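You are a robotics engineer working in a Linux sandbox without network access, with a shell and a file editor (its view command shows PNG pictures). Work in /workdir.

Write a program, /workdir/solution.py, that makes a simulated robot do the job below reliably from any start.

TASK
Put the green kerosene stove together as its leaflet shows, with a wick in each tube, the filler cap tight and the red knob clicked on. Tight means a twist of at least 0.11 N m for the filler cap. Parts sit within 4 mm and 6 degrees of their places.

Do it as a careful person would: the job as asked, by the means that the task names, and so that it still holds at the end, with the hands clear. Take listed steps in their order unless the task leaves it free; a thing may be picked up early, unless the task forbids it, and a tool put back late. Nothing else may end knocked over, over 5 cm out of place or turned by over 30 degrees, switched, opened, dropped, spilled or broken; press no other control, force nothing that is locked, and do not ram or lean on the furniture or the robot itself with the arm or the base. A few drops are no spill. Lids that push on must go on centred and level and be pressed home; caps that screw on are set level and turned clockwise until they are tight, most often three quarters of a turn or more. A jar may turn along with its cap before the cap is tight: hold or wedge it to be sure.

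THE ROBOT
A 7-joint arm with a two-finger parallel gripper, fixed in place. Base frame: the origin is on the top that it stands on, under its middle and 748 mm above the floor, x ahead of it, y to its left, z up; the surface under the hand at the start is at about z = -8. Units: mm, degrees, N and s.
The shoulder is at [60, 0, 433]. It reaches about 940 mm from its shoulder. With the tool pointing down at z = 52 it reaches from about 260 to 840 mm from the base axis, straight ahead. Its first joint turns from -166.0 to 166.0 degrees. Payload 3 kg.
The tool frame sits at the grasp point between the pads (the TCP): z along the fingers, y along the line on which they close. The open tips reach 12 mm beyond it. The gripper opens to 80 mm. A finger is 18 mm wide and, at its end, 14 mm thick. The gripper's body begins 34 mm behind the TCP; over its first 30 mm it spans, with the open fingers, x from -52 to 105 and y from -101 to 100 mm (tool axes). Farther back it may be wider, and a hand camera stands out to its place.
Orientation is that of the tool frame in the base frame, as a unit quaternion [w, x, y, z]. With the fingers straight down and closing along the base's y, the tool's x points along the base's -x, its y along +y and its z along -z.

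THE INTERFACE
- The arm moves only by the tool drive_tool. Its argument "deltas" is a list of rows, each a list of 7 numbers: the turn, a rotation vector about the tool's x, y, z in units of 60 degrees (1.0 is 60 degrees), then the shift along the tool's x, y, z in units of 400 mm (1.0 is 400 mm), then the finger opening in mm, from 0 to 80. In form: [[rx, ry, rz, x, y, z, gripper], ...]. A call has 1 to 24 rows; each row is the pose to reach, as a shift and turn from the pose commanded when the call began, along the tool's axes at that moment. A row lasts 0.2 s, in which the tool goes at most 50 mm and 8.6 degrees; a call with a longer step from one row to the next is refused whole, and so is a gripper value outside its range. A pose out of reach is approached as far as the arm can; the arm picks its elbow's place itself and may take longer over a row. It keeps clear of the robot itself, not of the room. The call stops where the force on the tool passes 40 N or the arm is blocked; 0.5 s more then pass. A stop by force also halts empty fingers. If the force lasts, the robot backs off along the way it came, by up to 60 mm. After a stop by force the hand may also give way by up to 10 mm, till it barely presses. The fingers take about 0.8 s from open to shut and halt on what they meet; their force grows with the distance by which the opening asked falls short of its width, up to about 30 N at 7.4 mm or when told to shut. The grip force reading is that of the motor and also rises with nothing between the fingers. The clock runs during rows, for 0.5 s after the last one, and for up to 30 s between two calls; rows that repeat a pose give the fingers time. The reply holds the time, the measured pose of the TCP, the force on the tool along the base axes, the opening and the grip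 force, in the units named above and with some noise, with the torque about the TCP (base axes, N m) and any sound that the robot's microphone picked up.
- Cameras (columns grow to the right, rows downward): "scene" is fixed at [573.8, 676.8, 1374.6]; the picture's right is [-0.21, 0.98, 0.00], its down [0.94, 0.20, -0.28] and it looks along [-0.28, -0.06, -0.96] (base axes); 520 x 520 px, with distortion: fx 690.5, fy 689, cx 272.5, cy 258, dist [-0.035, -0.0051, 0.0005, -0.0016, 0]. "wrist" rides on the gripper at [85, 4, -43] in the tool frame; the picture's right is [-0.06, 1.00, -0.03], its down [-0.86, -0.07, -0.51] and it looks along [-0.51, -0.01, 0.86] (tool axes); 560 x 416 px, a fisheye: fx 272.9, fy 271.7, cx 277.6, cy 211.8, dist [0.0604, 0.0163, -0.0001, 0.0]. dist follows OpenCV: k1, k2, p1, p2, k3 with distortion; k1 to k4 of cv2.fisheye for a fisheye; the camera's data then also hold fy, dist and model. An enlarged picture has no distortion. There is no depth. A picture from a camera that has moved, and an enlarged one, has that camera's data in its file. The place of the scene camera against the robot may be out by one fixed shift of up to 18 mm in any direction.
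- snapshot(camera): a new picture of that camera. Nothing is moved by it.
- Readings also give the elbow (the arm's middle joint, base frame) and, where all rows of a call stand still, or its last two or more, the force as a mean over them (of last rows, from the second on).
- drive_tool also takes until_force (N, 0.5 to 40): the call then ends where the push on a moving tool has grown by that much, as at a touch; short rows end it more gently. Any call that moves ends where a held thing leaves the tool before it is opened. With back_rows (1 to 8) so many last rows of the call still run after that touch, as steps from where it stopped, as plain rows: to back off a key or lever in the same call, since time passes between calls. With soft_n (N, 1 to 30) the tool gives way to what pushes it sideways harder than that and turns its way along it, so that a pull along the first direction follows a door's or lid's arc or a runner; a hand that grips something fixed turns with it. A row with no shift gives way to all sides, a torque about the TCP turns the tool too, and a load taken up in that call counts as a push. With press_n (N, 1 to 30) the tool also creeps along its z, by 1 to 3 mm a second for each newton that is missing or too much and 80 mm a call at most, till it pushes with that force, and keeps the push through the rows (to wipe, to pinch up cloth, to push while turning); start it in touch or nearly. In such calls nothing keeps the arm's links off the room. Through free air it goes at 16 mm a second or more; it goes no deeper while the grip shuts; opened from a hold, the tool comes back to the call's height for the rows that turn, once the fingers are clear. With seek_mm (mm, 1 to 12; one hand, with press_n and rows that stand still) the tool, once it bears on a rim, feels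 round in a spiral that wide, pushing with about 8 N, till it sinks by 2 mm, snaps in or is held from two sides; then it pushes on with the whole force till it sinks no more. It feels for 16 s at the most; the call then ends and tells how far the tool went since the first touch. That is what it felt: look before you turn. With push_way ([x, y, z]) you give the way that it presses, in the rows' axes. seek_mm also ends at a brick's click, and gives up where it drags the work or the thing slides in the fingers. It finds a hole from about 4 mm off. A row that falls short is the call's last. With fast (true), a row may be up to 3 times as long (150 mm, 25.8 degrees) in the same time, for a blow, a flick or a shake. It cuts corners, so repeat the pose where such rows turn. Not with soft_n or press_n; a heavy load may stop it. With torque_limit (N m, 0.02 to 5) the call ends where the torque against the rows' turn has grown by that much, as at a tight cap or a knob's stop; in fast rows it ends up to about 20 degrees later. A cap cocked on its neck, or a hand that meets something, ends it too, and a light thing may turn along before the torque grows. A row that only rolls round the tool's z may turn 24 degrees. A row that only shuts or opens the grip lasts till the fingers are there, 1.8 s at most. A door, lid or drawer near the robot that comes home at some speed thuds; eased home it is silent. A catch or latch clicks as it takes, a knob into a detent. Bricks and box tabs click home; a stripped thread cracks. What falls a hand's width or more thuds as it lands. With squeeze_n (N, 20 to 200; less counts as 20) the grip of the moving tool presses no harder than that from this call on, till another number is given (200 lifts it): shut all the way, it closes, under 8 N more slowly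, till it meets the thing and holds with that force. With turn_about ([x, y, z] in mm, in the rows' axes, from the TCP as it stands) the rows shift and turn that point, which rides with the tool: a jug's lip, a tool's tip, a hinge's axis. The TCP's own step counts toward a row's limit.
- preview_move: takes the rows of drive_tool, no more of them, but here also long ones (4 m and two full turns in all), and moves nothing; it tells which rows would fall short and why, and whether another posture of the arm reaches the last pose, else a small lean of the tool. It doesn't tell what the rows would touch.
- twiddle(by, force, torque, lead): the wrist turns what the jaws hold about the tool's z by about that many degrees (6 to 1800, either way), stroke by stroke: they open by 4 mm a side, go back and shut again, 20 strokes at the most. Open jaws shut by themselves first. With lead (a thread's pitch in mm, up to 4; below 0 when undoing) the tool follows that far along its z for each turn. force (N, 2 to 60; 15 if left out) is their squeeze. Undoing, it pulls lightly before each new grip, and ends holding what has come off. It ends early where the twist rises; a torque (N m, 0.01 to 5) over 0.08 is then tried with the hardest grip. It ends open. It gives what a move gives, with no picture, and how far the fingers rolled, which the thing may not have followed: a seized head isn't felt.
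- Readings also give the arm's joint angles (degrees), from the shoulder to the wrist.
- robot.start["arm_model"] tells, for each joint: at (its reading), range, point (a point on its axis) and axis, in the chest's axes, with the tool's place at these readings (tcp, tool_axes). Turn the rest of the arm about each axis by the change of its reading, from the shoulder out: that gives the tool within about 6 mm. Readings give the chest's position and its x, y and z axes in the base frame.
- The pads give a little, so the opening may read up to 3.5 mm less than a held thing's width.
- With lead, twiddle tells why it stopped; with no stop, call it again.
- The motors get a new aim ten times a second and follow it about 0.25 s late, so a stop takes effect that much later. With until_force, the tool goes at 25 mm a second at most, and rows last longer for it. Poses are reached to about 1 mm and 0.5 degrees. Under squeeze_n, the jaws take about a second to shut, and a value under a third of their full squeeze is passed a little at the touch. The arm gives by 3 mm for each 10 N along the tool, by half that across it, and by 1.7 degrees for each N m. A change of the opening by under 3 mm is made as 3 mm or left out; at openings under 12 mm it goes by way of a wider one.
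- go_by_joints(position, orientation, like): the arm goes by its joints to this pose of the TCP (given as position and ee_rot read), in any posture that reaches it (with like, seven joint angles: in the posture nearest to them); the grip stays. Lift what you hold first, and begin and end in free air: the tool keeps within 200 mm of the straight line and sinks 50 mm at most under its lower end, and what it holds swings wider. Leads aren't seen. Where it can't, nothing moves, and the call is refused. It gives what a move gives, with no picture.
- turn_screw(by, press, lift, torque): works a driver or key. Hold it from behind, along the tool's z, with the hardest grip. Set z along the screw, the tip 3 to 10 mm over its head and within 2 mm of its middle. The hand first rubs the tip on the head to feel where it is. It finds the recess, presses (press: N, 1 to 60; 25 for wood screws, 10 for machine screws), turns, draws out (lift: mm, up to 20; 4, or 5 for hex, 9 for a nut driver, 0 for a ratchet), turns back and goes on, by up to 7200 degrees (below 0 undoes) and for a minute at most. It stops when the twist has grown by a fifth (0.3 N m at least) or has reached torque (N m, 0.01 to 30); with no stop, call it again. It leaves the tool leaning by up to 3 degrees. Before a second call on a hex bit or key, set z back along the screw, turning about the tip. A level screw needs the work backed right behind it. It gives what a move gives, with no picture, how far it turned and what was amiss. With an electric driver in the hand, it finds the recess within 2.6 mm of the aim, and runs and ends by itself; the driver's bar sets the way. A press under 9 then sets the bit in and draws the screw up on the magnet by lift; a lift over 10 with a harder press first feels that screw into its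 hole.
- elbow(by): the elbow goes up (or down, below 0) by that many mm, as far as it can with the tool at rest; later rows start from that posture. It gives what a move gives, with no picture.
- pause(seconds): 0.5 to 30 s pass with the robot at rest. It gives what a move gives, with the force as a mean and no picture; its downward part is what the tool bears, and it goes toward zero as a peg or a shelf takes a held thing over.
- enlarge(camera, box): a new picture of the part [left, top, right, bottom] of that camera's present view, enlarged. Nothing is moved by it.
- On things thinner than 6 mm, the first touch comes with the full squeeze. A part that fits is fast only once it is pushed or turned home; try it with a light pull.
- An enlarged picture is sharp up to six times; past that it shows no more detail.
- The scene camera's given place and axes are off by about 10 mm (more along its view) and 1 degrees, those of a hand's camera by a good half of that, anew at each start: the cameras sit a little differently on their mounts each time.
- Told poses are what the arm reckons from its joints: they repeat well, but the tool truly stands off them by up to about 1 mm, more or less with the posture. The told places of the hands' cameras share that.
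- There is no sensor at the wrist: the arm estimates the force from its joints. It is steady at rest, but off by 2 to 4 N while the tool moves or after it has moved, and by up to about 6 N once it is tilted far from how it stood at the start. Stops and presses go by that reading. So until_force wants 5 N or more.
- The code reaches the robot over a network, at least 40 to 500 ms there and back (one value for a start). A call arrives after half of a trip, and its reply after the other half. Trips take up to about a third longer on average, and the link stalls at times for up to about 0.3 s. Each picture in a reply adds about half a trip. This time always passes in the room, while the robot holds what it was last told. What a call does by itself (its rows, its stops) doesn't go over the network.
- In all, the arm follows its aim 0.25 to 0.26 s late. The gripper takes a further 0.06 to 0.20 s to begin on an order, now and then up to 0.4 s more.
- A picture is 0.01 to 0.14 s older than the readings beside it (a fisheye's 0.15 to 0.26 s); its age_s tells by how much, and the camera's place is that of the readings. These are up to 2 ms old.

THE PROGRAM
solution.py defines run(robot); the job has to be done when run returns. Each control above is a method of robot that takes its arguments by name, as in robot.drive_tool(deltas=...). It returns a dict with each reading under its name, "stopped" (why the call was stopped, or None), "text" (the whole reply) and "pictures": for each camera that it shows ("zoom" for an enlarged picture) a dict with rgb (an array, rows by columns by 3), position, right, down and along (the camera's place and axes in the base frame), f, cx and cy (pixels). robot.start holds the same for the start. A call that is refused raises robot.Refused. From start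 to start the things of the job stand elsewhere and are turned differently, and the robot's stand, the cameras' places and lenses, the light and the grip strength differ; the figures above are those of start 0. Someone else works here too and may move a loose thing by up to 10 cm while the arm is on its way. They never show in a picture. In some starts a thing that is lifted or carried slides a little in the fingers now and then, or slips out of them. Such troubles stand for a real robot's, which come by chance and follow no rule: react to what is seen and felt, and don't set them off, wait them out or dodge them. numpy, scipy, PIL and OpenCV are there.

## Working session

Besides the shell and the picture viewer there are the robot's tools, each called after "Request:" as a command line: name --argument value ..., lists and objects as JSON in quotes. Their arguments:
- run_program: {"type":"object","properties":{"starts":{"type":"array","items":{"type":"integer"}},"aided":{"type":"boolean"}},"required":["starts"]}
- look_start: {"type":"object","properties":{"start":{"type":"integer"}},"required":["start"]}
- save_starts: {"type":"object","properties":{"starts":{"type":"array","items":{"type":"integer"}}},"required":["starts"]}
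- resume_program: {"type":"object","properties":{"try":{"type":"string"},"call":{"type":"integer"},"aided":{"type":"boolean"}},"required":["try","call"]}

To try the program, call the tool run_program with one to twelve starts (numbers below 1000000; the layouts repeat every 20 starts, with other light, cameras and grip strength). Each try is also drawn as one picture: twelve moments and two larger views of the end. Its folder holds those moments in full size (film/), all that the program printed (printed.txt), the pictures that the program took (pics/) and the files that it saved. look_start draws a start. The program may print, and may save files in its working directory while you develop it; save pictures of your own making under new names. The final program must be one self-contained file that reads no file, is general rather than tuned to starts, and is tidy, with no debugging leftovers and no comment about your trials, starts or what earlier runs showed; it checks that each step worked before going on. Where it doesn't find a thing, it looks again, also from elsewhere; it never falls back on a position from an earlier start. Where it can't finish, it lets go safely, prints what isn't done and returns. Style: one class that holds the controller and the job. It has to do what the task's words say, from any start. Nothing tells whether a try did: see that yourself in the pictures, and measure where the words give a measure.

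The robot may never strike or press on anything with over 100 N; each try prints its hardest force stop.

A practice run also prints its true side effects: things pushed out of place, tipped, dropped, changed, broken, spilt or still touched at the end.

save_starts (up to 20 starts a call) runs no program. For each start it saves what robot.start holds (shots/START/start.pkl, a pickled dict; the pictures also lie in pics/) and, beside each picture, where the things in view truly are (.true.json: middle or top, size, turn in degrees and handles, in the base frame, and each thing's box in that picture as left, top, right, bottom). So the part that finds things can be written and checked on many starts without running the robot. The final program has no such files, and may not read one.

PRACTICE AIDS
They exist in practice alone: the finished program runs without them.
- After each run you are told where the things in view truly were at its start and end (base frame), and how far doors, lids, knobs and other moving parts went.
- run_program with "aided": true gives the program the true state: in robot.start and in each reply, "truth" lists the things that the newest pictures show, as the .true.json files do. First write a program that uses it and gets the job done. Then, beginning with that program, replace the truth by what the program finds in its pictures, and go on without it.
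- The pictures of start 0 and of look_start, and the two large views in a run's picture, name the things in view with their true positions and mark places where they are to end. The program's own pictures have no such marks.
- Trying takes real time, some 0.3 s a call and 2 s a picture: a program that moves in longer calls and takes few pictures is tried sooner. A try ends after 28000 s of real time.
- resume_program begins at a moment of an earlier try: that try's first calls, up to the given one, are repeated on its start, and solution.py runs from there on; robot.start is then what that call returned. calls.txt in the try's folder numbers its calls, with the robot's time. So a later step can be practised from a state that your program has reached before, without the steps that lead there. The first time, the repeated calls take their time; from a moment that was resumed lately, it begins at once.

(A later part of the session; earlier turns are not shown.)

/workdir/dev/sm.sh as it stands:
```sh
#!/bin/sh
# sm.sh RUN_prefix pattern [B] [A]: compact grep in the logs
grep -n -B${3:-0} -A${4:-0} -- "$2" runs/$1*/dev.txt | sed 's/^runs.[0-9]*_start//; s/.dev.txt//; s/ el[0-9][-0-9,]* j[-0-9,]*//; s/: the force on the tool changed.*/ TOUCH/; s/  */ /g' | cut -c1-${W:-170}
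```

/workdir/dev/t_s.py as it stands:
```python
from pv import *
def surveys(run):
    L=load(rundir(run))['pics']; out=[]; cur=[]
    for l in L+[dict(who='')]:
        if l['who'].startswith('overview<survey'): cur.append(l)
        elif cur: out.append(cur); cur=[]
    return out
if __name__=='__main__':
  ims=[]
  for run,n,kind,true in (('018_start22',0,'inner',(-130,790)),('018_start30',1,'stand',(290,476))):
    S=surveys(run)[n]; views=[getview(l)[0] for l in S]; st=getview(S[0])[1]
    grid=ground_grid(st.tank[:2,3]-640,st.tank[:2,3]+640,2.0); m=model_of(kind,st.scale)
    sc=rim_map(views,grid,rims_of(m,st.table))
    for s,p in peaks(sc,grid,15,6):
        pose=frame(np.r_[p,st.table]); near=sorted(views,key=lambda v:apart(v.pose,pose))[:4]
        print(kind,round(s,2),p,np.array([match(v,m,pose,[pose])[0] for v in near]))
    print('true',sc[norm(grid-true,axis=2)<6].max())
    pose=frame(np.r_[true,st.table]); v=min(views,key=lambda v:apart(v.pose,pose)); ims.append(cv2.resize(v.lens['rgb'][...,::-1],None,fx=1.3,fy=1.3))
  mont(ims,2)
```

Request:
run_program --starts '[41,42,44,50,53,54,55,56,57,58,59,60]' --aided true

```text
start 41: the program ran to its end; ended at 1046 s after 451 calls; force stops 1, the hardest at 41 N; side effects: none; picture: runs/024_start41/film.png
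truly, at the start (base frame, mm): stove tank middle [161.0, 479.0, 57.0], turned 52.0 degrees; stove wick middle [160.0, 705.0, 32.0], turned 44.0 degrees; stove wick middle [132.0, 673.0, 32.0], turned 178.0 degrees; stove wick middle [127.0, 733.0, 32.0], turned -177.0 degrees; stove wick middle [99.0, 700.0, 32.0], turned -159.0 degrees; stove wick middle [94.0, 760.0, 32.0], turned -47.0 degrees; stove wick middle [67.0, 727.0, 32.0], turned 28.0 degrees; inner flame sleeve middle [-26.0, 807.0, 41.0], turned -126.0 degrees; outer flame sleeve middle [-118.0, 710.0, 49.0], turned -145.0 degrees; flame spreader middle [523.0, 295.0, 12.0], turned -131.0 degrees; heat shield middle [-5.0, 604.0, 56.0], turned 144.0 degrees; pot stand middle [312.0, 249.0, 71.0], turned 177.0 degrees; filler cap middle [441.0, 368.0, 6.0], turned 82.0 degrees; wick knob middle [247.0, 648.0, 7.0], turned -161.0 degrees; barrel lid middle [469.0, 211.0, 7.0], turned 179.0 degrees; stove leaflet middle [-119.0, 430.0, 126.0], turned 138.0 degrees
truly, at the end (base frame, mm): stove tank middle [162.0, 479.0, 57.0], turned 52.0 degrees; stove wick middle [127.0, 483.0, 111.0], turned 56.0 degrees; stove wick middle [140.0, 452.0, 111.0], turned 161.0 degrees; stove wick middle [175.0, 446.0, 111.0], turned 153.0 degrees; stove wick middle [197.0, 473.0, 111.0], turned -79.0 degrees; inner flame sleeve middle [162.0, 478.0, 127.0], turned 94.0 degrees; outer flame sleeve middle [162.0, 477.0, 122.0], turned 165.0 degrees; flame spreader middle [162.0, 478.0, 175.0], turned -89.0 degrees; heat shield middle [162.0, 478.0, 117.0], turned 101.0 degrees; pot stand middle [162.0, 478.0, 132.0], turned 171.0 degrees; filler cap middle [230.0, 424.0, 71.0], turned -26.0 degrees; wick knob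 middle [174.0, 566.0, 75.0], turned 70.0 degrees; stove leaflet middle [-93.0, 446.0, 126.0], turned 133.0 degrees; wick holder middle [113.0, 716.0, 11.0], turned 140.0 degrees
inner sleeve: the hand was stopped on its way
heat shield: it isn't where it was
The stove is put together.

start 42: the program ran to its end; ended at 122 s after 97 calls; force stops 0; side effects: none; picture: runs/024_start42/film.png
truly, at the start (base frame, mm): stove tank middle [86.0, 523.0, 55.0], turned 135.0 degrees; stove wick middle [80.0, 747.0, 30.0], turned 105.0 degrees; stove wick middle [52.0, 716.0, 30.0], turned 22.0 degrees; stove wick middle [49.0, 776.0, 30.0], turned 102.0 degrees; stove wick middle [21.0, 745.0, 30.0], turned 65.0 degrees; stove wick middle [19.0, 805.0, 30.0], turned -147.0 degrees; stove wick middle [-10.0, 774.0, 30.0], turned -26.0 degrees; inner flame sleeve middle [-130.0, 790.0, 39.0], turned -99.0 degrees; outer flame sleeve middle [-233.0, 744.0, 47.0], turned -140.0 degrees; flame spreader middle [404.0, 331.0, 11.0], turned 177.0 degrees; heat shield middle [-129.0, 613.0, 55.0], turned -52.0 degrees; pot stand middle [196.0, 247.0, 69.0], turned 161.0 degrees; filler cap middle [242.0, 474.0, 5.0], turned -92.0 degrees; wick knob middle [365.0, 456.0, 6.0], turned -44.0 degrees; stove leaflet middle [-233.0, 445.0, 129.0], turned 135.0 degrees
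truly, at the end (base frame, mm): stove tank middle [86.0, 523.0, 55.0], turned 135.0 degrees; stove wick middle [80.0, 747.0, 30.0], turned 105.0 degrees; stove wick middle [52.0, 716.0, 30.0], turned 22.0 degrees; stove wick middle [49.0, 776.0, 30.0], turned 102.0 degrees; stove wick middle [21.0, 745.0, 30.0], turned 65.0 degrees; stove wick middle [19.0, 805.0, 30.0], turned -147.0 degrees; stove wick middle [-10.0, 774.0, 30.0], turned -26.0 degrees; inner flame sleeve middle [-130.0, 790.0, 39.0], turned -99.0 degrees; outer flame sleeve middle [-233.0, 744.0, 47.0], turned -140.0 degrees; flame spreader middle [404.0, 331.0, 11.0], turned 177.0 degrees; heat shield middle [-129.0, 613.0, 55.0], turned -52.0 degrees; pot stand middle [196.0, 247.0, 69.0], turned 161.0 degrees; filler cap middle [242.0, 474.0, 5.0], turned -92.0 degrees; wick knob middle [365.0, 456.0, 6.0], turned -44.0 degrees
Stopped: the hand was stopped on its way. Not done: filler cap, red knob, wick, wick, wick, wick, wick, wick, inner sleeve, spreader, outer sleeve, heat shield, pot stand
While drawing back: the hand was stopped on its way
While drawing back: the hand was stopped on its way
While drawing back: the hand was stopped on its way

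start 44: the program ran to its end; ended at 891 s after 383 calls; force stops 0; side effects: none; picture: runs/024_start44/film.png
truly, at the start (base frame, mm): stove tank middle [118.0, 447.0, 48.0], turned 129.0 degrees; stove wick middle [222.0, 583.0, 24.0], turned 50.0 degrees; stove wick middle [195.0, 555.0, 24.0], turned 178.0 degrees; stove wick middle [195.0, 610.0, 24.0], turned -41.0 degrees; stove wick middle [167.0, 582.0, 24.0], turned -174.0 degrees; stove wick middle [167.0, 638.0, 24.0], turned -155.0 degrees; stove wick middle [139.0, 610.0, 24.0], turned -169.0 degrees; inner flame sleeve middle [37.0, 722.0, 33.0], turned 31.0 degrees; outer flame sleeve middle [-132.0, 699.0, 40.0], turned 107.0 degrees; flame spreader middle [421.0, 326.0, 7.0], turned 113.0 degrees; heat shield middle [288.0, 224.0, 47.0], turned 129.0 degrees; pot stand middle [-20.0, 600.0, 60.0], turned 160.0 degrees; filler cap middle [545.0, 226.0, 1.0], turned 22.0 degrees; wick knob middle [289.0, 477.0, 2.0], turned 35.0 degrees; press barrel middle [449.0, 57.0, 42.0], turned 157.0 degrees; barrel lid middle [477.0, 158.0, 3.0], turned 145.0 degrees
truly, at the end (base frame, mm): stove tank middle [116.0, 447.0, 48.0], turned 127.0 degrees; stove wick middle [97.0, 473.0, 97.0], turned 67.0 degrees; stove wick middle [136.0, 421.0, 97.0], turned -126.0 degrees; stove wick middle [148.0, 451.0, 97.0], turned 163.0 degrees; stove wick middle [129.0, 477.0, 97.0], turned 167.0 degrees; inner flame sleeve middle [117.0, 447.0, 111.0], turned 67.0 degrees; outer flame sleeve middle [115.0, 446.0, 107.0], turned 76.0 degrees; flame spreader middle [117.0, 446.0, 156.0], turned 160.0 degrees; heat shield middle [116.0, 447.0, 103.0], turned 122.0 degrees; pot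 stand middle [116.0, 447.0, 116.0], turned -113.0 degrees; filler cap middle [180.0, 495.0, 60.0], turned 93.0 degrees; wick knob middle [41.0, 478.0, 64.0], turned -8.0 degrees; wick holder middle [181.0, 596.0, 6.0], turned 135.0 degrees; stove leaflet middle [-169.0, 401.0, 122.0], turned 131.0 degrees
outer sleeve: it slipped out of the fingers
The stove is put together.

start 50: the program ran to its end; ended at 2163 s after 871 calls; force stops 0; side effects: kero outer on the floor; picture: runs/024_start50/film.png
truly, at the start (base frame, mm): stove tank middle [415.0, 298.0, 49.0], turned 99.0 degrees; stove wick middle [562.0, 485.0, 25.0], turned -165.0 degrees; stove wick middle [524.0, 477.0, 25.0], turned -122.0 degrees; stove wick middle [554.0, 523.0, 25.0], turned 91.0 degrees; stove wick middle [516.0, 515.0, 25.0], turned 4.0 degrees; stove wick middle [547.0, 561.0, 25.0], turned -168.0 degrees; stove wick middle [509.0, 553.0, 25.0], turned -88.0 degrees; inner flame sleeve middle [501.0, 633.0, 34.0], turned 25.0 degrees; outer flame sleeve middle [303.0, 662.0, 41.0], turned 31.0 degrees; flame spreader middle [536.0, -49.0, 8.0], turned -42.0 degrees; heat shield middle [335.0, 24.0, 48.0], turned 9.0 degrees; pot stand middle [364.0, 508.0, 61.0], turned 94.0 degrees; filler cap middle [556.0, 129.0, 2.0], turned 19.0 degrees; wick knob middle [558.0, 177.0, 3.0], turned -103.0 degrees; barrel lid middle [499.0, -138.0, 5.0], turned 93.0 degrees; plunger middle [339.0, -121.0, 55.0], turned 98.0 degrees
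truly, at the end (base frame, mm): stove tank middle [415.0, 299.0, 49.0], turned 100.0 degrees; stove wick middle [409.0, 330.0, 98.0], turned 165.0 degrees; stove wick middle [420.0, 267.0, 98.0], turned -142.0 degrees; stove wick middle [385.0, 311.0, 98.0], turned 21.0 degrees; stove wick middle [445.0, 288.0, 98.0], turned -76.0 degrees; stove wick middle [439.0, 319.0, 98.0], turned -159.0 degrees; inner flame sleeve middle [415.0, 299.0, 112.0], turned -46.0 degrees; outer flame sleeve middle [-160.0, 1720.0, -700.0], turned 67.0 degrees; flame spreader middle [415.0, 298.0, 156.0], turned 12.0 degrees; heat shield middle [335.0, 24.0, 48.0], turned 9.0 degrees; pot stand middle [364.0, 508.0, 61.0], turned 94.0 degrees; filler cap middle [493.0, 312.0, 61.0], turned 7.0 degrees; wick knob middle [363.0, 361.0, 65.0], turned -93.0 degrees; wick holder middle [535.0, 519.0, 7.0], turned 101.0 degrees
outer sleeve: it slipped out of the fingers
outer sleeve: it was not found
outer sleeve: it was not found
outer sleeve: it isn't where it was
outer sleeve: it is out of reach
outer sleeve: it is out of reach
Stopped: the outer sleeve could not be put on. Not done: outer sleeve, heat shield, pot stand

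start 53: the program ran to its end; ended at 2135 s after 877 calls; force stops 0; side effects: none; picture: runs/024_start53/film.png
truly, at the start (base frame, mm): stove tank middle [451.0, 460.0, 53.0], turned 138.0 degrees; stove wick middle [408.0, 675.0, 28.0], turned -165.0 degrees; stove wick middle [380.0, 644.0, 28.0], turned 138.0 degrees; stove wick middle [376.0, 704.0, 28.0], turned -53.0 degrees; stove wick middle [348.0, 672.0, 28.0], turned -21.0 degrees; stove wick middle [345.0, 732.0, 28.0], turned -28.0 degrees; stove wick middle [316.0, 700.0, 28.0], turned -100.0 degrees; inner flame sleeve middle [301.0, 780.0, 37.0], turned 57.0 degrees; outer flame sleeve middle [96.0, 698.0, 45.0], turned 6.0 degrees; flame spreader middle [706.0, 289.0, 8.0], turned -43.0 degrees; heat shield middle [233.0, 555.0, 52.0], turned 102.0 degrees; pot stand middle [553.0, 177.0, 66.0], turned 120.0 degrees; filler cap middle [530.0, 582.0, 2.0], turned -33.0 degrees; wick knob middle [584.0, 371.0, 3.0], turned -155.0 degrees; stove leaflet middle [153.0, 343.0, 123.0], turned 128.0 degrees; folded t-shirt middle [-193.0, 337.0, 35.0], turned -49.0 degrees
truly, at the end (base frame, mm): stove tank middle [451.0, 460.0, 53.0], turned 138.0 degrees; stove wick middle [408.0, 675.0, 28.0], turned -165.0 degrees; stove wick middle [380.0, 644.0, 28.0], turned 138.0 degrees; stove wick middle [376.0, 704.0, 28.0], turned -53.0 degrees; stove wick middle [348.0, 672.0, 28.0], turned -21.0 degrees; stove wick middle [345.0, 732.0, 28.0], turned -28.0 degrees; stove wick middle [316.0, 700.0, 28.0], turned -100.0 degrees; inner flame sleeve middle [301.0, 780.0, 37.0], turned 57.0 degrees; outer flame sleeve middle [96.0, 698.0, 45.0], turned 6.0 degrees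; flame spreader middle [706.0, 289.0, 8.0], turned -43.0 degrees; heat shield middle [233.0, 555.0, 52.0], turned 102.0 degrees; pot stand middle [553.0, 177.0, 66.0], turned 120.0 degrees; filler cap middle [530.0, 582.0, 2.0], turned -33.0 degrees; wick knob middle [584.0, 371.0, 3.0], turned -155.0 degrees; press leaflet middle [705.0, -329.0, 123.0], turned 130.0 degrees; enamel dish middle [952.0, -298.0, 9.0], turned 130.0 degrees
filler cap: it was not found
filler cap: it was not found
filler cap: it was not found
filler cap: it was not found
filler cap: it was not found
filler cap: it was not found
Stopped: the filler cap could not be put on. Not done: filler cap, red knob, wick, wick, wick, wick, wick, wick, inner sleeve, spreader, outer sleeve, heat shield, pot stand

start 54: the program ran to its end; ended at 1498 s after 554 calls; force stops 0; side effects: none; picture: runs/024_start54/film.png
truly, at the start (base frame, mm): stove tank middle [453.0, -123.0, 60.0], turned 70.0 degrees; stove wick middle [669.0, -14.0, 34.0], turned 99.0 degrees; stove wick middle [638.0, 17.0, 34.0], turned 88.0 degrees; stove wick middle [700.0, 17.0, 34.0], turned -6.0 degrees; stove wick middle [669.0, 48.0, 34.0], turned 118.0 degrees; stove wick middle [731.0, 48.0, 34.0], turned 46.0 degrees; stove wick middle [700.0, 79.0, 34.0], turned -47.0 degrees; inner flame sleeve middle [833.0, 135.0, 44.0], turned -53.0 degrees; outer flame sleeve middle [730.0, 191.0, 52.0], turned -71.0 degrees; flame spreader middle [382.0, -406.0, 14.0], turned 61.0 degrees; heat shield middle [576.0, 100.0, 59.0], turned -114.0 degrees; pot stand middle [245.0, -252.0, 74.0], turned 55.0 degrees; filler cap middle [291.0, -83.0, 8.0], turned 53.0 degrees; wick knob middle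 [436.0, -310.0, 9.0], turned -137.0 degrees; stove leaflet middle [408.0, 236.0, 123.0], turned 57.0 degrees; wick holder middle [684.0, 32.0, 13.0], turned 45.0 degrees
truly, at the end (base frame, mm): stove tank middle [454.0, -123.0, 60.0], turned 70.0 degrees; stove wick middle [466.0, -89.0, 115.0], turned 79.0 degrees; stove wick middle [442.0, -156.0, 115.0], turned 67.0 degrees; stove wick middle [431.0, -95.0, 115.0], turned -56.0 degrees; stove wick middle [418.0, -128.0, 115.0], turned -41.0 degrees; inner flame sleeve middle [453.0, -122.0, 131.0], turned -145.0 degrees; outer flame sleeve middle [453.0, -123.0, 126.0], turned -109.0 degrees; flame spreader middle [453.0, -123.0, 180.0], turned 89.0 degrees; heat shield middle [453.0, -123.0, 122.0], turned -145.0 degrees; pot stand middle [453.0, -123.0, 136.0], turned 69.0 degrees; filler cap middle [537.0, -153.0, 74.0], turned 63.0 degrees; wick knob middle [438.0, -34.0, 78.0], turned -127.0 degrees
inner sleeve: it slipped out of the fingers
The stove is put together.

start 55: the program ran to its end; ended at 1023 s after 424 calls; force stops 0; side effects: none; picture: runs/024_start55/film.png
truly, at the start (base frame, mm): stove tank middle [142.0, 481.0, 50.0], turned 122.0 degrees; stove wick middle [96.0, 753.0, 24.0], turned 82.0 degrees; stove wick middle [85.0, 712.0, 24.0], turned 8.0 degrees; stove wick middle [55.0, 764.0, 24.0], turned 123.0 degrees; stove wick middle [43.0, 723.0, 24.0], turned -45.0 degrees; stove wick middle [14.0, 776.0, 24.0], turned -41.0 degrees; stove wick middle [2.0, 735.0, 24.0], turned 154.0 degrees; inner flame sleeve middle [-119.0, 772.0, 34.0], turned 30.0 degrees; outer flame sleeve middle [-182.0, 682.0, 42.0], turned 151.0 degrees;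 flame spreader middle [310.0, 376.0, 5.0], turned 173.0 degrees; heat shield middle [-28.0, 614.0, 49.0], turned 121.0 degrees; pot stand middle [242.0, 226.0, 64.0], turned 40.0 degrees; filler cap middle [316.0, 559.0, -1.0], turned 143.0 degrees; wick knob middle [255.0, 629.0, 0.0], turned -128.0 degrees; stove leaflet middle [-164.0, 411.0, 117.0], turned 139.0 degrees
truly, at the end (base frame, mm): stove tank middle [142.0, 481.0, 50.0], turned 121.0 degrees; stove wick middle [125.0, 449.0, 104.0], turned -31.0 degrees; stove wick middle [178.0, 482.0, 104.0], turned -163.0 degrees; stove wick middle [160.0, 451.0, 104.0], turned -100.0 degrees; stove wick middle [159.0, 511.0, 104.0], turned 95.0 degrees; inner flame sleeve middle [142.0, 481.0, 120.0], turned -69.0 degrees; outer flame sleeve middle [142.0, 480.0, 115.0], turned 88.0 degrees; flame spreader middle [142.0, 481.0, 168.0], turned 103.0 degrees; heat shield middle [141.0, 480.0, 111.0], turned 84.0 degrees; pot stand middle [142.0, 481.0, 125.0], turned 121.0 degrees; filler cap middle [217.0, 527.0, 64.0], turned 170.0 degrees; wick knob middle [64.0, 523.0, 68.0], turned 162.0 degrees; stove leaflet middle [-164.0, 411.0, 117.0], turned 139.0 degrees
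The stove is put together.

start 56: the program ran to its end; ended at 1217 s after 456 calls; force stops 0; side effects: none; picture: runs/024_start56/film.png
truly, at the start (base frame, mm): stove tank middle [433.0, 219.0, 51.0], turned 100.0 degrees; stove wick middle [452.0, 564.0, 25.0], turned 134.0 degrees; stove wick middle [411.0, 552.0, 25.0], turned 31.0 degrees; stove wick middle [440.0, 606.0, 25.0], turned 31.0 degrees; stove wick middle [399.0, 593.0, 25.0], turned -33.0 degrees; stove wick middle [428.0, 647.0, 25.0], turned -18.0 degrees; stove wick middle [387.0, 635.0, 25.0], turned -17.0 degrees; inner flame sleeve middle [650.0, 586.0, 35.0], turned 142.0 degrees; outer flame sleeve middle [595.0, 497.0, 43.0], turned -46.0 degrees; flame spreader middle [514.0, 25.0, 6.0], turned 163.0 degrees; heat shield middle [428.0, 445.0, 50.0], turned 100.0 degrees; pot stand middle [362.0, -31.0, 65.0], turned 92.0 degrees; filler cap middle [567.0, 65.0, 0.0], turned 170.0 degrees; wick knob middle [515.0, -73.0, 1.0], turned -158.0 degrees; stove leaflet middle [225.0, 435.0, 121.0], turned 85.0 degrees; wick holder middle [419.0, 599.0, 5.0], turned 107.0 degrees
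truly, at the end (base frame, mm): stove tank middle [434.0, 219.0, 51.0], turned 99.0 degrees; stove wick middle [467.0, 206.0, 105.0], turned 93.0 degrees; stove wick middle [407.0, 197.0, 105.0], turned -110.0 degrees; stove wick middle [439.0, 184.0, 105.0], turned -54.0 degrees; stove wick middle [401.0, 231.0, 105.0], turned -98.0 degrees; inner flame sleeve middle [434.0, 219.0, 121.0], turned 131.0 degrees; outer flame sleeve middle [434.0, 218.0, 116.0], turned -59.0 degrees; flame spreader middle [433.0, 218.0, 169.0], turned 53.0 degrees; heat shield middle [433.0, 218.0, 112.0], turned 70.0 degrees; pot stand middle [434.0, 218.0, 126.0], turned 99.0 degrees; filler cap middle [521.0, 233.0, 65.0], turned -115.0 degrees; stove leaflet middle [225.0, 435.0, 121.0], turned 85.0 degrees
heat shield: it isn't where it was
The stove is put together.

start 57: the program ran to its end; ended at 852 s after 391 calls; force stops 0; side effects: none; picture: runs/024_start57/film.png
truly, at the start (base frame, mm): stove tank middle [530.0, 327.0, 49.0], turned 110.0 degrees; stove wick middle [617.0, 548.0, 23.0], turned -90.0 degrees; stove wick middle [576.0, 538.0, 23.0], turned 55.0 degrees; stove wick middle [607.0, 589.0, 23.0], turned 157.0 degrees; stove wick middle [566.0, 579.0, 23.0], turned -74.0 degrees; stove wick middle [597.0, 630.0, 23.0], turned -26.0 degrees; stove wick middle [556.0, 620.0, 23.0], turned 71.0 degrees; inner flame sleeve middle [474.0, 666.0, 33.0], turned -105.0 degrees; outer flame sleeve middle [385.0, 669.0, 40.0], turned 70.0 degrees; flame spreader middle [635.0, 48.0, 4.0], turned -155.0 degrees; heat shield middle [469.0, 517.0, 48.0], turned 95.0 degrees; pot stand middle [398.0, 47.0, 62.0], turned -71.0 degrees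; filler cap middle [597.0, 132.0, -2.0], turned -87.0 degrees; wick knob middle [670.0, 348.0, -1.0], turned -124.0 degrees; plunger middle [420.0, -131.0, 54.0], turned 42.0 degrees; barrel lid middle [611.0, -79.0, -1.0], turned 137.0 degrees
truly, at the end (base frame, mm): stove tank middle [479.0, 327.0, 49.0], turned 110.0 degrees; stove wick middle [467.0, 360.0, 102.0], turned -120.0 degrees; stove wick middle [457.0, 300.0, 102.0], turned -35.0 degrees; stove wick middle [445.0, 333.0, 102.0], turned 27.0 degrees; stove wick middle [491.0, 295.0, 102.0], turned 143.0 degrees; stove wick middle [513.0, 321.0, 102.0], turned 70.0 degrees; inner flame sleeve middle [479.0, 326.0, 117.0], turned -86.0 degrees; outer flame sleeve middle [479.0, 327.0, 113.0], turned 49.0 degrees; flame spreader middle [479.0, 327.0, 165.0], turned -125.0 degrees; heat shield middle [479.0, 326.0, 108.0], turned -175.0 degrees; pot stand middle [479.0, 327.0, 122.0], turned -10.0 degrees; filler cap middle [560.0, 356.0, 62.0], turned 171.0 degrees; wick knob middle [412.0, 383.0, 66.0], turned 165.0 degrees; stove leaflet middle [240.0, 454.0, 121.0], turned 96.0 degrees
The stove is put together.

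start 58: the program ran to its end; ended at 1216 s after 516 calls; force stops 0; side effects: none; picture: runs/024_start58/film.png
truly, at the start (base frame, mm): stove tank middle [239.0, 478.0, 56.0], turned 142.0 degrees; stove wick middle [215.0, 717.0, 32.0], turned 78.0 degrees; stove wick middle [182.0, 691.0, 32.0], turned -48.0 degrees; stove wick middle [189.0, 749.0, 32.0], turned -146.0 degrees; stove wick middle [157.0, 723.0, 32.0], turned -54.0 degrees; stove wick middle [163.0, 782.0, 32.0], turned 150.0 degrees; stove wick middle [131.0, 756.0, 32.0], turned 89.0 degrees; inner flame sleeve middle [74.0, 819.0, 41.0], turned 24.0 degrees; outer flame sleeve middle [-48.0, 674.0, 49.0], turned 148.0 degrees; flame spreader middle [593.0, 291.0, 13.0], turned 99.0 degrees; heat shield middle [62.0, 608.0, 56.0], turned 122.0 degrees; pot stand middle [403.0, 225.0, 70.0], turned 111.0 degrees; filler cap middle [571.0, 390.0, 7.0], turned -21.0 degrees; wick knob middle [496.0, 348.0, 8.0], turned -118.0 degrees; barrel lid middle [582.0, 199.0, 9.0], turned 77.0 degrees; plunger middle [526.0, 99.0, 57.0], turned 95.0 degrees
truly, at the end (base frame, mm): stove tank middle [239.0, 478.0, 56.0], turned 142.0 degrees; stove wick middle [207.0, 465.0, 109.0], turned 91.0 degrees; stove wick middle [234.0, 444.0, 109.0], turned -95.0 degrees; stove wick middle [266.0, 457.0, 109.0], turned -151.0 degrees; stove wick middle [270.0, 491.0, 109.0], turned 2.0 degrees; inner flame sleeve middle [239.0, 477.0, 125.0], turned 27.0 degrees; outer flame sleeve middle [239.0, 479.0, 120.0], turned 131.0 degrees; flame spreader middle [238.0, 477.0, 172.0], turned 72.0 degrees; heat shield middle [239.0, 478.0, 116.0], turned 117.0 degrees; pot stand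 middle [239.0, 477.0, 130.0], turned 142.0 degrees; filler cap middle [291.0, 545.0, 70.0], turned -115.0 degrees; wick knob middle [153.0, 489.0, 74.0], turned -175.0 degrees; stove leaflet middle [-42.0, 404.0, 130.0], turned 136.0 degrees
pot stand: it isn't where it was
The stove is put together.

start 59: the program ran to its end; ended at 1148 s after 495 calls; force stops 0; side effects: none; picture: runs/024_start59/film.png
truly, at the start (base frame, mm): stove tank middle [270.0, 481.0, 48.0], turned 145.0 degrees; stove wick middle [193.0, 682.0, 24.0], turned 51.0 degrees; stove wick middle [157.0, 666.0, 24.0], turned 41.0 degrees; stove wick middle [177.0, 718.0, 24.0], turned -113.0 degrees; stove wick middle [141.0, 702.0, 24.0], turned 167.0 degrees; stove wick middle [161.0, 755.0, 24.0], turned -138.0 degrees; stove wick middle [124.0, 738.0, 24.0], turned -120.0 degrees; inner flame sleeve middle [81.0, 803.0, 33.0], turned -55.0 degrees; outer flame sleeve middle [-111.0, 702.0, 40.0], turned 33.0 degrees; flame spreader middle [474.0, 353.0, 6.0], turned 135.0 degrees; heat shield middle [90.0, 593.0, 47.0], turned -168.0 degrees; pot stand middle [311.0, 157.0, 60.0], turned 145.0 degrees; filler cap middle [391.0, 404.0, 0.0], turned 53.0 degrees; wick knob middle [480.0, 442.0, 1.0], turned -153.0 degrees; stove leaflet middle [-57.0, 414.0, 123.0], turned 136.0 degrees; plunger middle [449.0, 152.0, 60.0], turned 88.0 degrees
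truly, at the end (base frame, mm): stove tank middle [270.0, 481.0, 48.0], turned 146.0 degrees; stove wick middle [241.0, 467.0, 98.0], turned -54.0 degrees; stove wick middle [273.0, 514.0, 98.0], turned 158.0 degrees; stove wick middle [244.0, 500.0, 98.0], turned 123.0 degrees; stove wick middle [300.0, 495.0, 98.0], turned 43.0 degrees; stove wick middle [268.0, 448.0, 98.0], turned 157.0 degrees; stove wick middle [297.0, 463.0, 98.0], turned -174.0 degrees; inner flame sleeve middle [270.0, 481.0, 112.0], turned -79.0 degrees; outer flame sleeve middle [270.0, 482.0, 108.0], turned 47.0 degrees; flame spreader middle [271.0, 481.0, 157.0], turned 161.0 degrees; heat shield middle [270.0, 482.0, 104.0], turned 178.0 degrees; pot stand middle [270.0, 481.0, 117.0], turned 146.0 degrees; filler cap middle [316.0, 548.0, 60.0], turned -146.0 degrees; wick knob middle [188.0, 488.0, 64.0], turned -97.0 degrees; stove leaflet middle [-57.0, 414.0, 123.0], turned 136.0 degrees; wick holder middle [159.0, 710.0, 5.0], turned 114.0 degrees
outer sleeve: it slipped out of the fingers
The stove is put together.

start 60: the program ran to its end; ended at 874 s after 398 calls; force stops 0; side effects: none; picture: runs/024_start60/film.png
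truly, at the start (base frame, mm): stove tank middle [168.0, 498.0, 50.0], turned 137.0 degrees; stove wick middle [99.0, 714.0, 25.0], turned -81.0 degrees; stove wick middle [65.0, 688.0, 25.0], turned -174.0 degrees; stove wick middle [72.0, 748.0, 25.0], turned 160.0 degrees; stove wick middle [39.0, 721.0, 25.0], turned -180.0 degrees; stove wick middle [46.0, 781.0, 25.0], turned 47.0 degrees; stove wick middle [13.0, 755.0, 25.0], turned -90.0 degrees; inner flame sleeve middle [-211.0, 667.0, 35.0], turned -61.0 degrees; outer flame sleeve middle [-94.0, 791.0, 42.0], turned 103.0 degrees; flame spreader middle [395.0, 460.0, 6.0], turned -66.0 degrees; heat shield middle [-19.0, 605.0, 50.0], turned 131.0 degrees; pot stand middle [340.0, 301.0, 64.0], turned 131.0 degrees; filler cap middle [170.0, 672.0, 0.0], turned -160.0 degrees; wick knob middle [506.0, 362.0, 1.0], turned 172.0 degrees; plunger middle [414.0, 166.0, 58.0], turned 98.0 degrees; barrel lid middle [505.0, 227.0, 1.0], turned 124.0 degrees
truly, at the end (base frame, mm): stove tank middle [166.0, 496.0, 50.0], turned 137.0 degrees; stove wick middle [133.0, 485.0, 104.0], turned 157.0 degrees; stove wick middle [199.0, 507.0, 104.0], turned 28.0 degrees; stove wick middle [158.0, 463.0, 104.0], turned 5.0 degrees; stove wick middle [191.0, 474.0, 104.0], turned -53.0 degrees; inner flame sleeve middle [166.0, 497.0, 119.0], turned -134.0 degrees; outer flame sleeve middle [166.0, 496.0, 115.0], turned 91.0 degrees; flame spreader middle [166.0, 497.0, 167.0], turned -148.0 degrees; heat shield middle [165.0, 497.0, 110.0], turned 109.0 degrees; pot stand middle [166.0, 497.0, 124.0], turned 137.0 degrees; filler cap middle [225.0, 560.0, 64.0], turned 177.0 degrees; stove leaflet middle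 [-70.0, 373.0, 120.0], turned 136.0 degrees
The stove is put together.
```

```bash
cd /workdir; W=200 dev/sm.sh 024_start42 'Stopped' 14 0; echo; W=200 dev/sm.sh 024_start41 'stopped on its way' 8 1; echo;  W=200 dev/sm.sh 024_start50 'slipped out' 8 1; echo; grep -n "cap" runs/024_start53/dev.txt | head -12 | cut -c1-150
```

```text
24-43 t34 follow<go_by_joints<swing [-22. 477. 366.5] h59 F [-0.1 1.3 -0.8] Mz 0.09 g 80.0 0.0 out of reach, approached as far as the arm can: row 1 (row 1: the arm would meet the robot's body; short 
25-46 t37 follow<go_by_joints<swing [-150.8 446. 456.3] h115 F [-0.5 2.3 -3. ] Mz -0.01 g 80.0 0.0
26-49 t38 follow<go_by_joints<swing [-176. 454.2 454.7] h117 F [-1.6 1.1 -1.4] Mz 0.12 g 80.0 0.1 out of reach, approached as far as the arm can: row 1 (row 1: the arm would meet the robot's body; sho
27-52 t40 follow<go_by_joints<swing [-289.6 347.4 455.8] h135 F [-0.9 1.9 -3.6] Mz 0.02 g 80.0 0.0
28-55 t42 follow<go_by_joints<swing [-413.4 329.2 447.5] h145 F [-2.2 1.8 -4.9] Mz 0.06 g 80.0 0.2
29-58 t44 follow<go_by_joints<swing [-387.8 207. 456. ] h155 F [-0.8 3.5 -0.9] Mz -0.07 g 80.0 0.1
30-61 t47 follow<go_by_joints<swing [-498.1 147.9 447.6] h165 F [-2.4 4.8 -1.2] Mz -0.09 g 80.0 0.1
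31-63 t58 go_by_joints<swing<fly go_by_joints [-443. 133.4 399.7] h-174 F [3.3 1.8 0.3] Mz 0.08 g 80.0 0.1
32-64 t64 follow<fly<inspect [-310.9 295.2 720.4] h163 F [-1.1 1.6 0.1] Mz -0.07 g 80.0 0.1
33-65 t69 follow<fly<inspect [-218. 351.4 729.7] h149 F [-0.1 2.2 -1.5] Mz -0.11 g 80.0 0.1 out of reach, approached as far as the arm can: row 7 (row 7: the arm would meet the robot's body; short by 
34-66 t70 follow<fly<inspect [-201.6 358.6 733.1] h147 F [ 2.2 -0.4 -1. ] Mz -0.05 g 80.0 0.1 out of reach, approached as far as the arm can: row 3 (row 3: the arm would meet the robot's body; short b
35-68 t73 follow<go_by_joints<swing [-244.4 419.9 400. ] h147 F [2.3 1.8 0.6] Mz -0.07 g 80.0 0.1
36-69 t77 follow<fly<inspect [-224.1 422.1 719.3] h145 F [ 1.2 1.6 -1.3] Mz 0.06 g 80.0 0.1 out of reach, approached as far as the arm can: row 15 (row 15: the arm would meet the robot's body; short b
37-70 t78 follow<fly<inspect [-224.1 422.1 719.4] h145 F [ 1.2 1.7 -1.5] Mz 0.05 g 80.0 0.0 out of reach, approached as far as the arm can: row 2 (row 2: the arm would meet the robot's body; short by 
38:!! Stopped: the hand was stopped on its way. Not done: filler cap, red knob, wick, wick, wick, wick, wick, wick, inner sleeve, spreader, outer sleeve, heat shield, pot stand

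393- #77 confirm<take inner 0.95 [-25.4 806.8 -1.6] tilt 0.0 err [ 0.6 -0.2 0.5] tilt 0 
394-297 t701 follow<feel<lower [-26. 805.7 119.9] h-120 F [ 0.3 -0.7 1.2] Mz 0.04 g 60.5 0.1
395- #78 confirm<take inner 0.95 [-26.1 806.9 -1.6] tilt 0.0 err [-0.1 -0.1 0.5] tilt 0 
396-299 t705 follow<feel<lower [-26.3 805.6 79.6] h-120 F [ 0.8 -1.1 0.7] Mz 0.02 g 60.5 0.0
397-300 t707 grip<take<pick [-26.3 805.7 79.8] h-120 F [ 0.7 -1.3 0.8] Mz 0.02 g 46.4 29.0
398-301 t709 follow<rise<take [-26.4 805.6 109.9] h-120 F [ 0. -0.8 -1.4] Mz -0.07 g 46.4 29.0
399- > plan_turn cost 0.0
400-302 t713 follow<fly<place [110.2 615.8 195.9] h-179 F [ 0. -0.9 0. ] Mz -0.14 g 46.5 28.7 stopped in row 17: the force on the tool passed its limit at
401:!! inner sleeve: the hand was stopped on its way
402-303 t715 follow<rise<withdraw [109.7 615.5 226. ] h-179 F [ 0. 1. -2.6] Mz -0.07 g 46.4 29.1

436- #84 confirm<take outer 0.92 [302.8 661.9 -5. ] tilt 0.0 err [-0.2 -0.1 0.3] tilt 0 
437-322 t800 follow<feel<lower [324. 698.7 131.3] h150 F [1. 1.4 0.5] Mz -0.14 g 16.5 0.0
438- #85 confirm<take outer 0.91 [302.9 662.2 -5. ] tilt 0.0 err [-0.1 0.2 0.3] tilt 0 
439-324 t805 follow<feel<lower [324. 698.9 91.3] h150 F [ 1.2 1.4 -0.1] Mz 0.03 g 16.5 0.1
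440-325 t806 grip<take<pick [324.1 698.8 91.5] h150 F [ 1.2 1. -0.2] Mz 0.03 g 2.4 32.6
441-326 t808 follow<rise<take [324.2 699. 121. ] h150 F [ 0.9 0.8 -1.4] Mz -0.13 g 2.4 32.0
442- > plan_turn cost 25.5
443-327 t810 follow<fly<place [334.2 685.7 223.5] h148 F [-1. 1.6 -0.5] Mz -0.1 g 0.0 25.2 stopped in row 6: the held thing left the tool; the commanded pose is now the measured one
444:!! outer sleeve: it slipped out of the fingers
445-328 t812 release<withdraw [334. 685.9 223.5] h148 F [-1. 1.7 -0.3] Mz -0.1 g 8.1 0.0 heard: thud, thud, thud

80:   #35 find<survey cap 0.52 [936.6   8.9  -5. ] tilt 0.0  err [ 406.6 -573.1    1. ] tilt 0 
81:   #35 find<survey cap 0.29 [922.   -0.7  -5. ] tilt 0.0  err [ 392.  -582.7    1. ] tilt 0 
83:   #36 find<survey cap 0.50 [936.4   8.5  -5. ] tilt 0.0  err [ 406.4 -573.5    1. ] tilt 0 
84:   #36 find<survey cap 0.31 [923.8  14.1  -5. ] tilt 0.0  err [ 393.8 -567.9    1. ] tilt 0 
88:   #37 find<survey cap 0.38 [604.3  26.4  -5. ] tilt 0.0  err [  74.3 -555.6    1. ] tilt 0 
89:   #37 find<survey cap 0.31 [597.5  33.9  -5. ] tilt 0.0  err [  67.5 -548.1    1. ] tilt 0 
91:   #38 find<survey cap 0.38 [609.7  27.5  -5. ] tilt 0.0  err [  79.7 -554.5    1. ] tilt 0 
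92:   #38 find<survey cap 0.32 [614.9  18.2  -5. ] tilt 0.0  err [  84.9 -563.8    1. ] tilt 0 
94:   #39 find<survey cap 0.39 [796.7  72.5  -5. ] tilt 0.0  err [ 266.7 -509.5    1. ] tilt 0 
95:   #39 find<survey cap 0.34 [786.6  72.9  -5. ] tilt 0.0  err [ 256.6 -509.1    1. ] tilt 0 
97:   #40 find<survey cap 0.26 [781.5  78.1  -5. ] tilt 0.0  err [ 251.5 -503.9    1. ] tilt 0 
98:   #40 find<survey cap 0.32 [789.4  83.9  -5. ] tilt 0.0  err [ 259.4 -498.1    1. ] tilt 0 
```

```bash
cd /workdir && sed -n 12,26p runs/024_start42/dev.txt | cut -c1-330; for d in runs/024*; do echo -n "$d $(grep -c 'follow<go_by_joints' $d/dev.txt)/$(grep -c ' go_by_joints ' $d/dev.txt); "; done; cat dev/top.py
```

```text
   #6 measure_tank<calibrate tank 0.90 [ 88.8 531.6 -12.3] tilt 0.4 yaw 134.7 err [ 3.2  8.8 -7.2] tilt 0 yaw -0.3 
16 t20 follow<measure_tank<calibrate  [-22.  477.  366.5] h59 F [ 0.1  1.4 -0.8] Mz 0.11 g 80.0 0.0 el504,275 j-6,-81,74,72,111,-10 out of reach, approached as far as the arm can: row 1 (row 1: the arm would meet the robot's body; short by 34.0 mm and 6.0 degrees)
   #7 measure_tank<calibrate tank 0.90 [ 88.8 531.6 -12.3] tilt 0.4 yaw 134.7 err [ 3.2  8.8 -7.2] tilt 0 yaw -0.3 
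  > measure_tank True s 0.056 table 407.0
19 t24 follow<go_by_joints<swing  [-22.  477.  366.5] h59 F [-0.2  1.6 -1. ] Mz 0.11 g 80.0 0.0 el504,275 j-6,-81,74,72,111,-10 out of reach, approached as far as the arm can: row 1 (row 1: the arm would meet the robot's body; short by 32.0 mm and 2.0 degrees)
22 t25 follow<go_by_joints<swing  [-22.  477.  366.5] h59 F [ 0.   1.2 -0.8] Mz 0.09 g 80.0 0.0 el504,275 j-6,-81,74,72,111,-10 out of reach, approached as far as the arm can: row 1 (row 1: the arm would meet the robot's body; short by 37.0 mm and 2.0 degrees)
25 t26 follow<go_by_joints<swing  [-22.  477.  366.5] h59 F [-0.2  1.2 -0.6] Mz 0.08 g 80.0 0.1 el504,275 j-6,-81,74,72,111,-10 out of reach, approached as far as the arm can: row 1 (row 1: the arm would meet the robot's body; short by 32.0 mm and 2.0 degrees)
28 t27 follow<go_by_joints<swing  [-22.  477.  366.5] h59 F [ 0.1  1.5 -0.8] Mz 0.09 g 80.0 0.1 el504,275 j-6,-81,74,72,111,-10 out of reach, approached as far as the arm can: row 1 (row 1: the arm would meet the robot's body; short by 39.0 mm and 2.0 degrees)
31 t29 follow<go_by_joints<swing  [-22.  477.  366.5] h59 F [ 0.1  1.4 -0.7] Mz 0.09 g 80.0 0.1 el504,275 j-6,-81,74,72,111,-10 out of reach, approached as far as the arm can: row 1 (row 1: the arm would meet the robot's body; short by 32.0 mm and 3.0 degrees)
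34 t30 follow<go_by_joints<swing  [-22.  477.  366.5] h59 F [-0.2  1.4 -0.9] Mz 0.09 g 80.0 0.0 el504,275 j-6,-81,74,72,111,-10 out of reach, approached as far as the arm can: row 1 (row 1: the arm would meet the robot's body; short by 38.0 mm and 4.0 degrees)
37 t31 follow<go_by_joints<swing  [-22.  477.  366.5] h59 F [-0.1  1.3 -0.8] Mz 0.09 g 80.0 0.1 el504,275 j-6,-81,74,72,111,-10 out of reach, approached as far as the arm can: row 1 (row 1: the arm would meet the robot's body; short by 29.0 mm and 6.0 degrees)
40 t32 follow<go_by_joints<swing  [-22.  477.  366.5] h59 F [ 0.1  1.3 -0.9] Mz 0.08 g 80.0 0.0 el504,275 j-6,-81,74,72,111,-10 out of reach, approached as far as the arm can: row 1 (row 1: the arm would meet the robot's body; short by 16.0 mm and 7.0 degrees)
43 t34 follow<go_by_joints<swing  [-22.  477.  366.5] h59 F [-0.1  1.3 -0.8] Mz 0.09 g 80.0 0.0 el504,275 j-6,-81,74,72,111,-10 out of reach, approached as far as the arm can: row 1 (row 1: the arm would meet the robot's body; short by 17.0 mm and 7.0 degrees)
46 t37 follow<go_by_joints<swing  [-150.8  446.   456.3] h115 F [-0.5  2.3 -3. ] Mz -0.01 g 80.0 0.0 el549,226 j-2,-73,74,49,126,-47
49 t38 follow<go_by_joints<swing  [-176.   454.2  454.7] h117 F [-1.6  1.1 -1.4] Mz 0.12 g 80.0 0.1 el551,208 j-4,-72,77,49,128,-44 out of reach, approached as far as the arm can: row 1 (row 1: the arm would meet the robot's body; short by 4.0 mm and 0.0 degrees)
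runs/024_start41 7/30; runs/024_start42 23/1; runs/024_start44 4/15; runs/024_start50 25/189; runs/024_start53 51/207; runs/024_start54 3/51; runs/024_start55 4/17; runs/024_start56 0/37; runs/024_start57 0/16; runs/024_start58 3/46; runs/024_start59 5/34; runs/024_start60 3/14; # top.py RUN [survey no]: top-down mosaic of a survey with the clutter points
from t_s import *
def mosaic(views,grid,z):
    L=np.dstack([grid,np.full(grid.shape[:2],z)]); best=np.full(grid.shape[:2],1e9); im=np.zeros(grid.shape[:2]+(3,))
    for v in views:
        px=project(v,L); d=norm(grid-v.pose[:2,3],axis=2)+1e9*(sample(v.clear,px)<.99); m=d<best; im[m]=sample(v.image,px)[m]; best=np.minimum(best,d)
    return np.ascontiguousarray(im.astype(np.uint8)[...,::-1])
if __name__=='__main__':
    S=surveys(sys.argv[1])[int((sys.argv+[0])[2])]; views=[getview(l)[0] for l in S]; st=getview(S[0])[1]; D=load(rundir(sys.argv[1]))
    grid=ground_grid(st.tank[:2,3]-640,st.tank[:2,3]+640,1.4); im=mosaic(views,grid,st.table)
    for p in D['clutter']: cv2.circle(im,tuple(((p[:2]-grid[0,0])/1.4).astype(int).tolist()),0,(255,int(min(255,p[2])),0))
    cv2.imwrite('v/a.png',im[::-1]); print(grid[-1,0])
```

View /workdir/runs/024_start42/film.png

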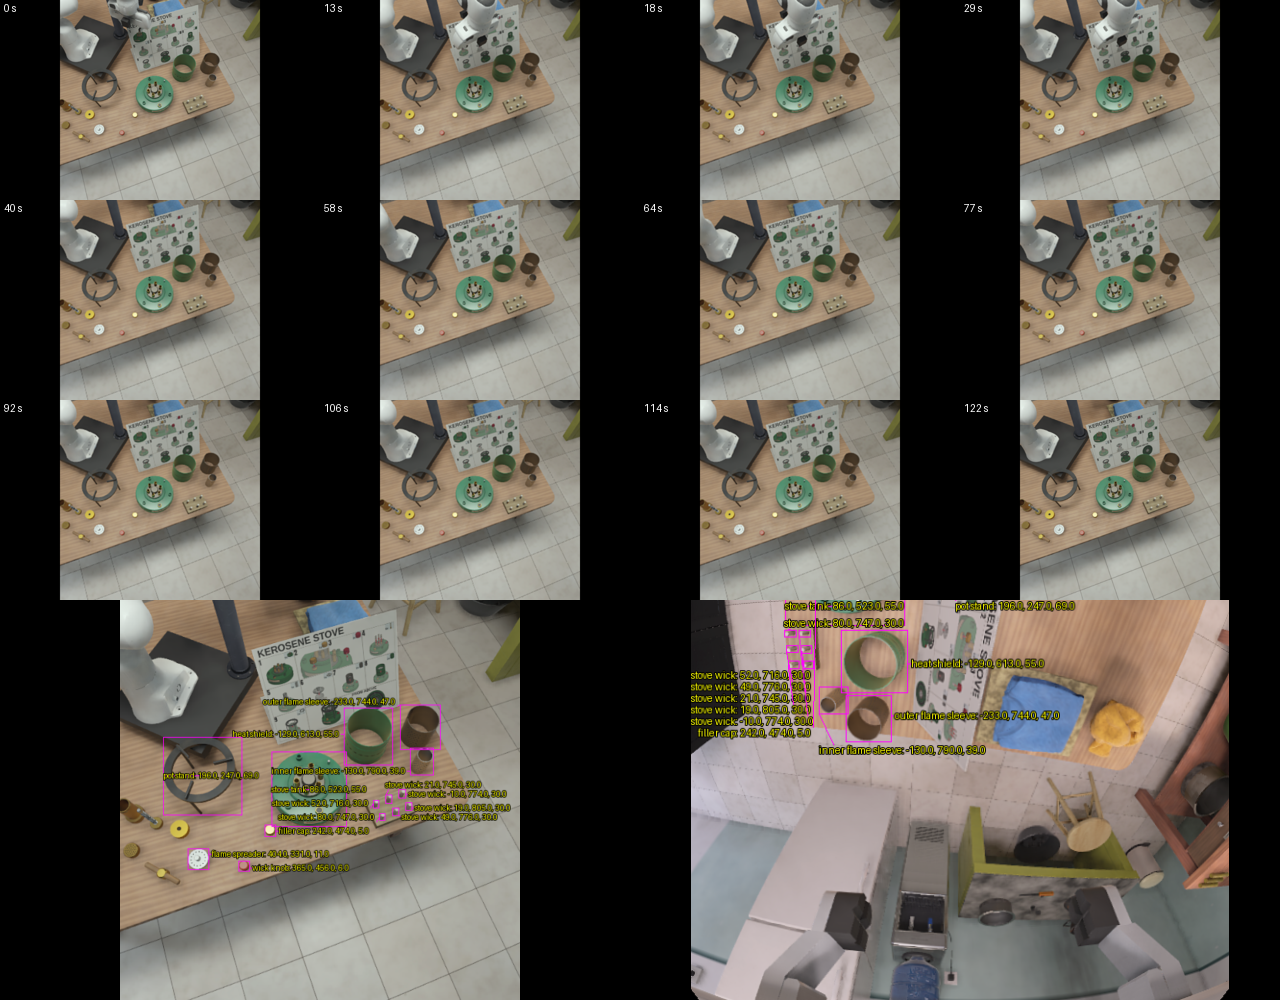

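```bash
cd /workdir && sed -n 1,11p runs/024_start42/dev.txt | cut -c1-260; head -8 runs/024_start42/calls.txt | cut -c1-420; grep -h -i "refus" runs/024*/calls.txt | sed 's/.*efused//' | cut -c1-200 | sort | uniq -c | sort -rn | head -5
```

```text
2 t1 follow<swing<hover  [-92.6 347.9 379.8] h-0 F [0.5 1.3 0. ] Mz -0.12 g 80.0 0.0 el660,233 j49,-52,60,46,71,77
4 t4 follow<go_by_joints<swing  [-110.4  388.3  399.1] h31 F [ 0.3 -1.1 -2.2] Mz -0.22 g 80.0 0.0 el540,295 j21,-76,66,68,104,30 out of reach, approached as far as the arm can: row 5 (row 5: the arm would meet the robot's body; short by 5.0 mm and 3.0 degrees)
6 t8 follow<measure_tank<calibrate  [-21.7 477.1 366.5] h59 F [ 0.   1.6 -0.7] Mz 0.08 g 80.0 0.0 el504,275 j-6,-81,74,71,111,-10 out of reach, approached as far as the arm can: row 5 (row 5: the arm would meet the robot's body; short by 29.0 mm and 6.0 degree
   #2 measure_tank<calibrate tank 0.90 [ 89.1 531.7 -11.9] tilt 0.3 yaw 134.6 err [ 3.4  8.9 -6.8] tilt 0 yaw -0.4 
8 t10 follow<measure_tank<calibrate  [-22.  477.  366.5] h59 F [-0.1  1.3 -0.9] Mz 0.1 g 80.0 0.0 el504,275 j-6,-81,74,72,111,-10 out of reach, approached as far as the arm can: row 1 (row 1: the arm would meet the robot's body; short by 21.0 mm and 7.0 degree
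   #3 measure_tank<calibrate tank 0.90 [ 88.9 531.6 -12.4] tilt 0.4 yaw 134.7 err [ 3.2  8.8 -7.2] tilt 0 yaw -0.3 
10 t13 follow<measure_tank<calibrate  [-22.  477.  366.5] h59 F [ 0.2  1.6 -0.8] Mz 0.09 g 80.0 0.0 el504,275 j-6,-81,74,72,111,-10 out of reach, approached as far as the arm can: row 1 (row 1: the arm would meet the robot's body; short by 30.0 mm and 7.0 degr
   #4 measure_tank<calibrate tank 0.90 [ 88.8 531.6 -12.3] tilt 0.4 yaw 134.7 err [ 3.2  8.8 -7.2] tilt 0 yaw -0.3 
12 t15 follow<measure_tank<calibrate  [-22.  477.  366.5] h59 F [-0.1  1.4 -0.7] Mz 0.1 g 80.0 0.0 el504,275 j-6,-81,74,72,111,-10 out of reach, approached as far as the arm can: row 1 (row 1: the arm would meet the robot's body; short by 34.0 mm and 4.0 degre
   #5 measure_tank<calibrate tank 0.91 [ 88.8 531.6 -12.3] tilt 0.4 yaw 134.7 err [ 3.2  8.8 -7.2] tilt 0 yaw -0.3 
14 t18 follow<measure_tank<calibrate  [-22.  477.  366.5] h59 F [-0.3  1.3 -0.6] Mz 0.11 g 80.0 0.2 el504,275 j-6,-81,74,72,111,-10 out of reach, approached as far as the arm can: row 1 (row 1: the arm would meet the robot's body; short by 10.0 mm and 7.0 degr
1 0.1 s snapshot
2 1.4 s drive_tool
3 4.3 s drive_tool
4 4.4 s snapshot
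5 7.6 s drive_tool
6 7.8 s enlarge
7 10.2 s drive_tool
8 10.3 s enlarge
```

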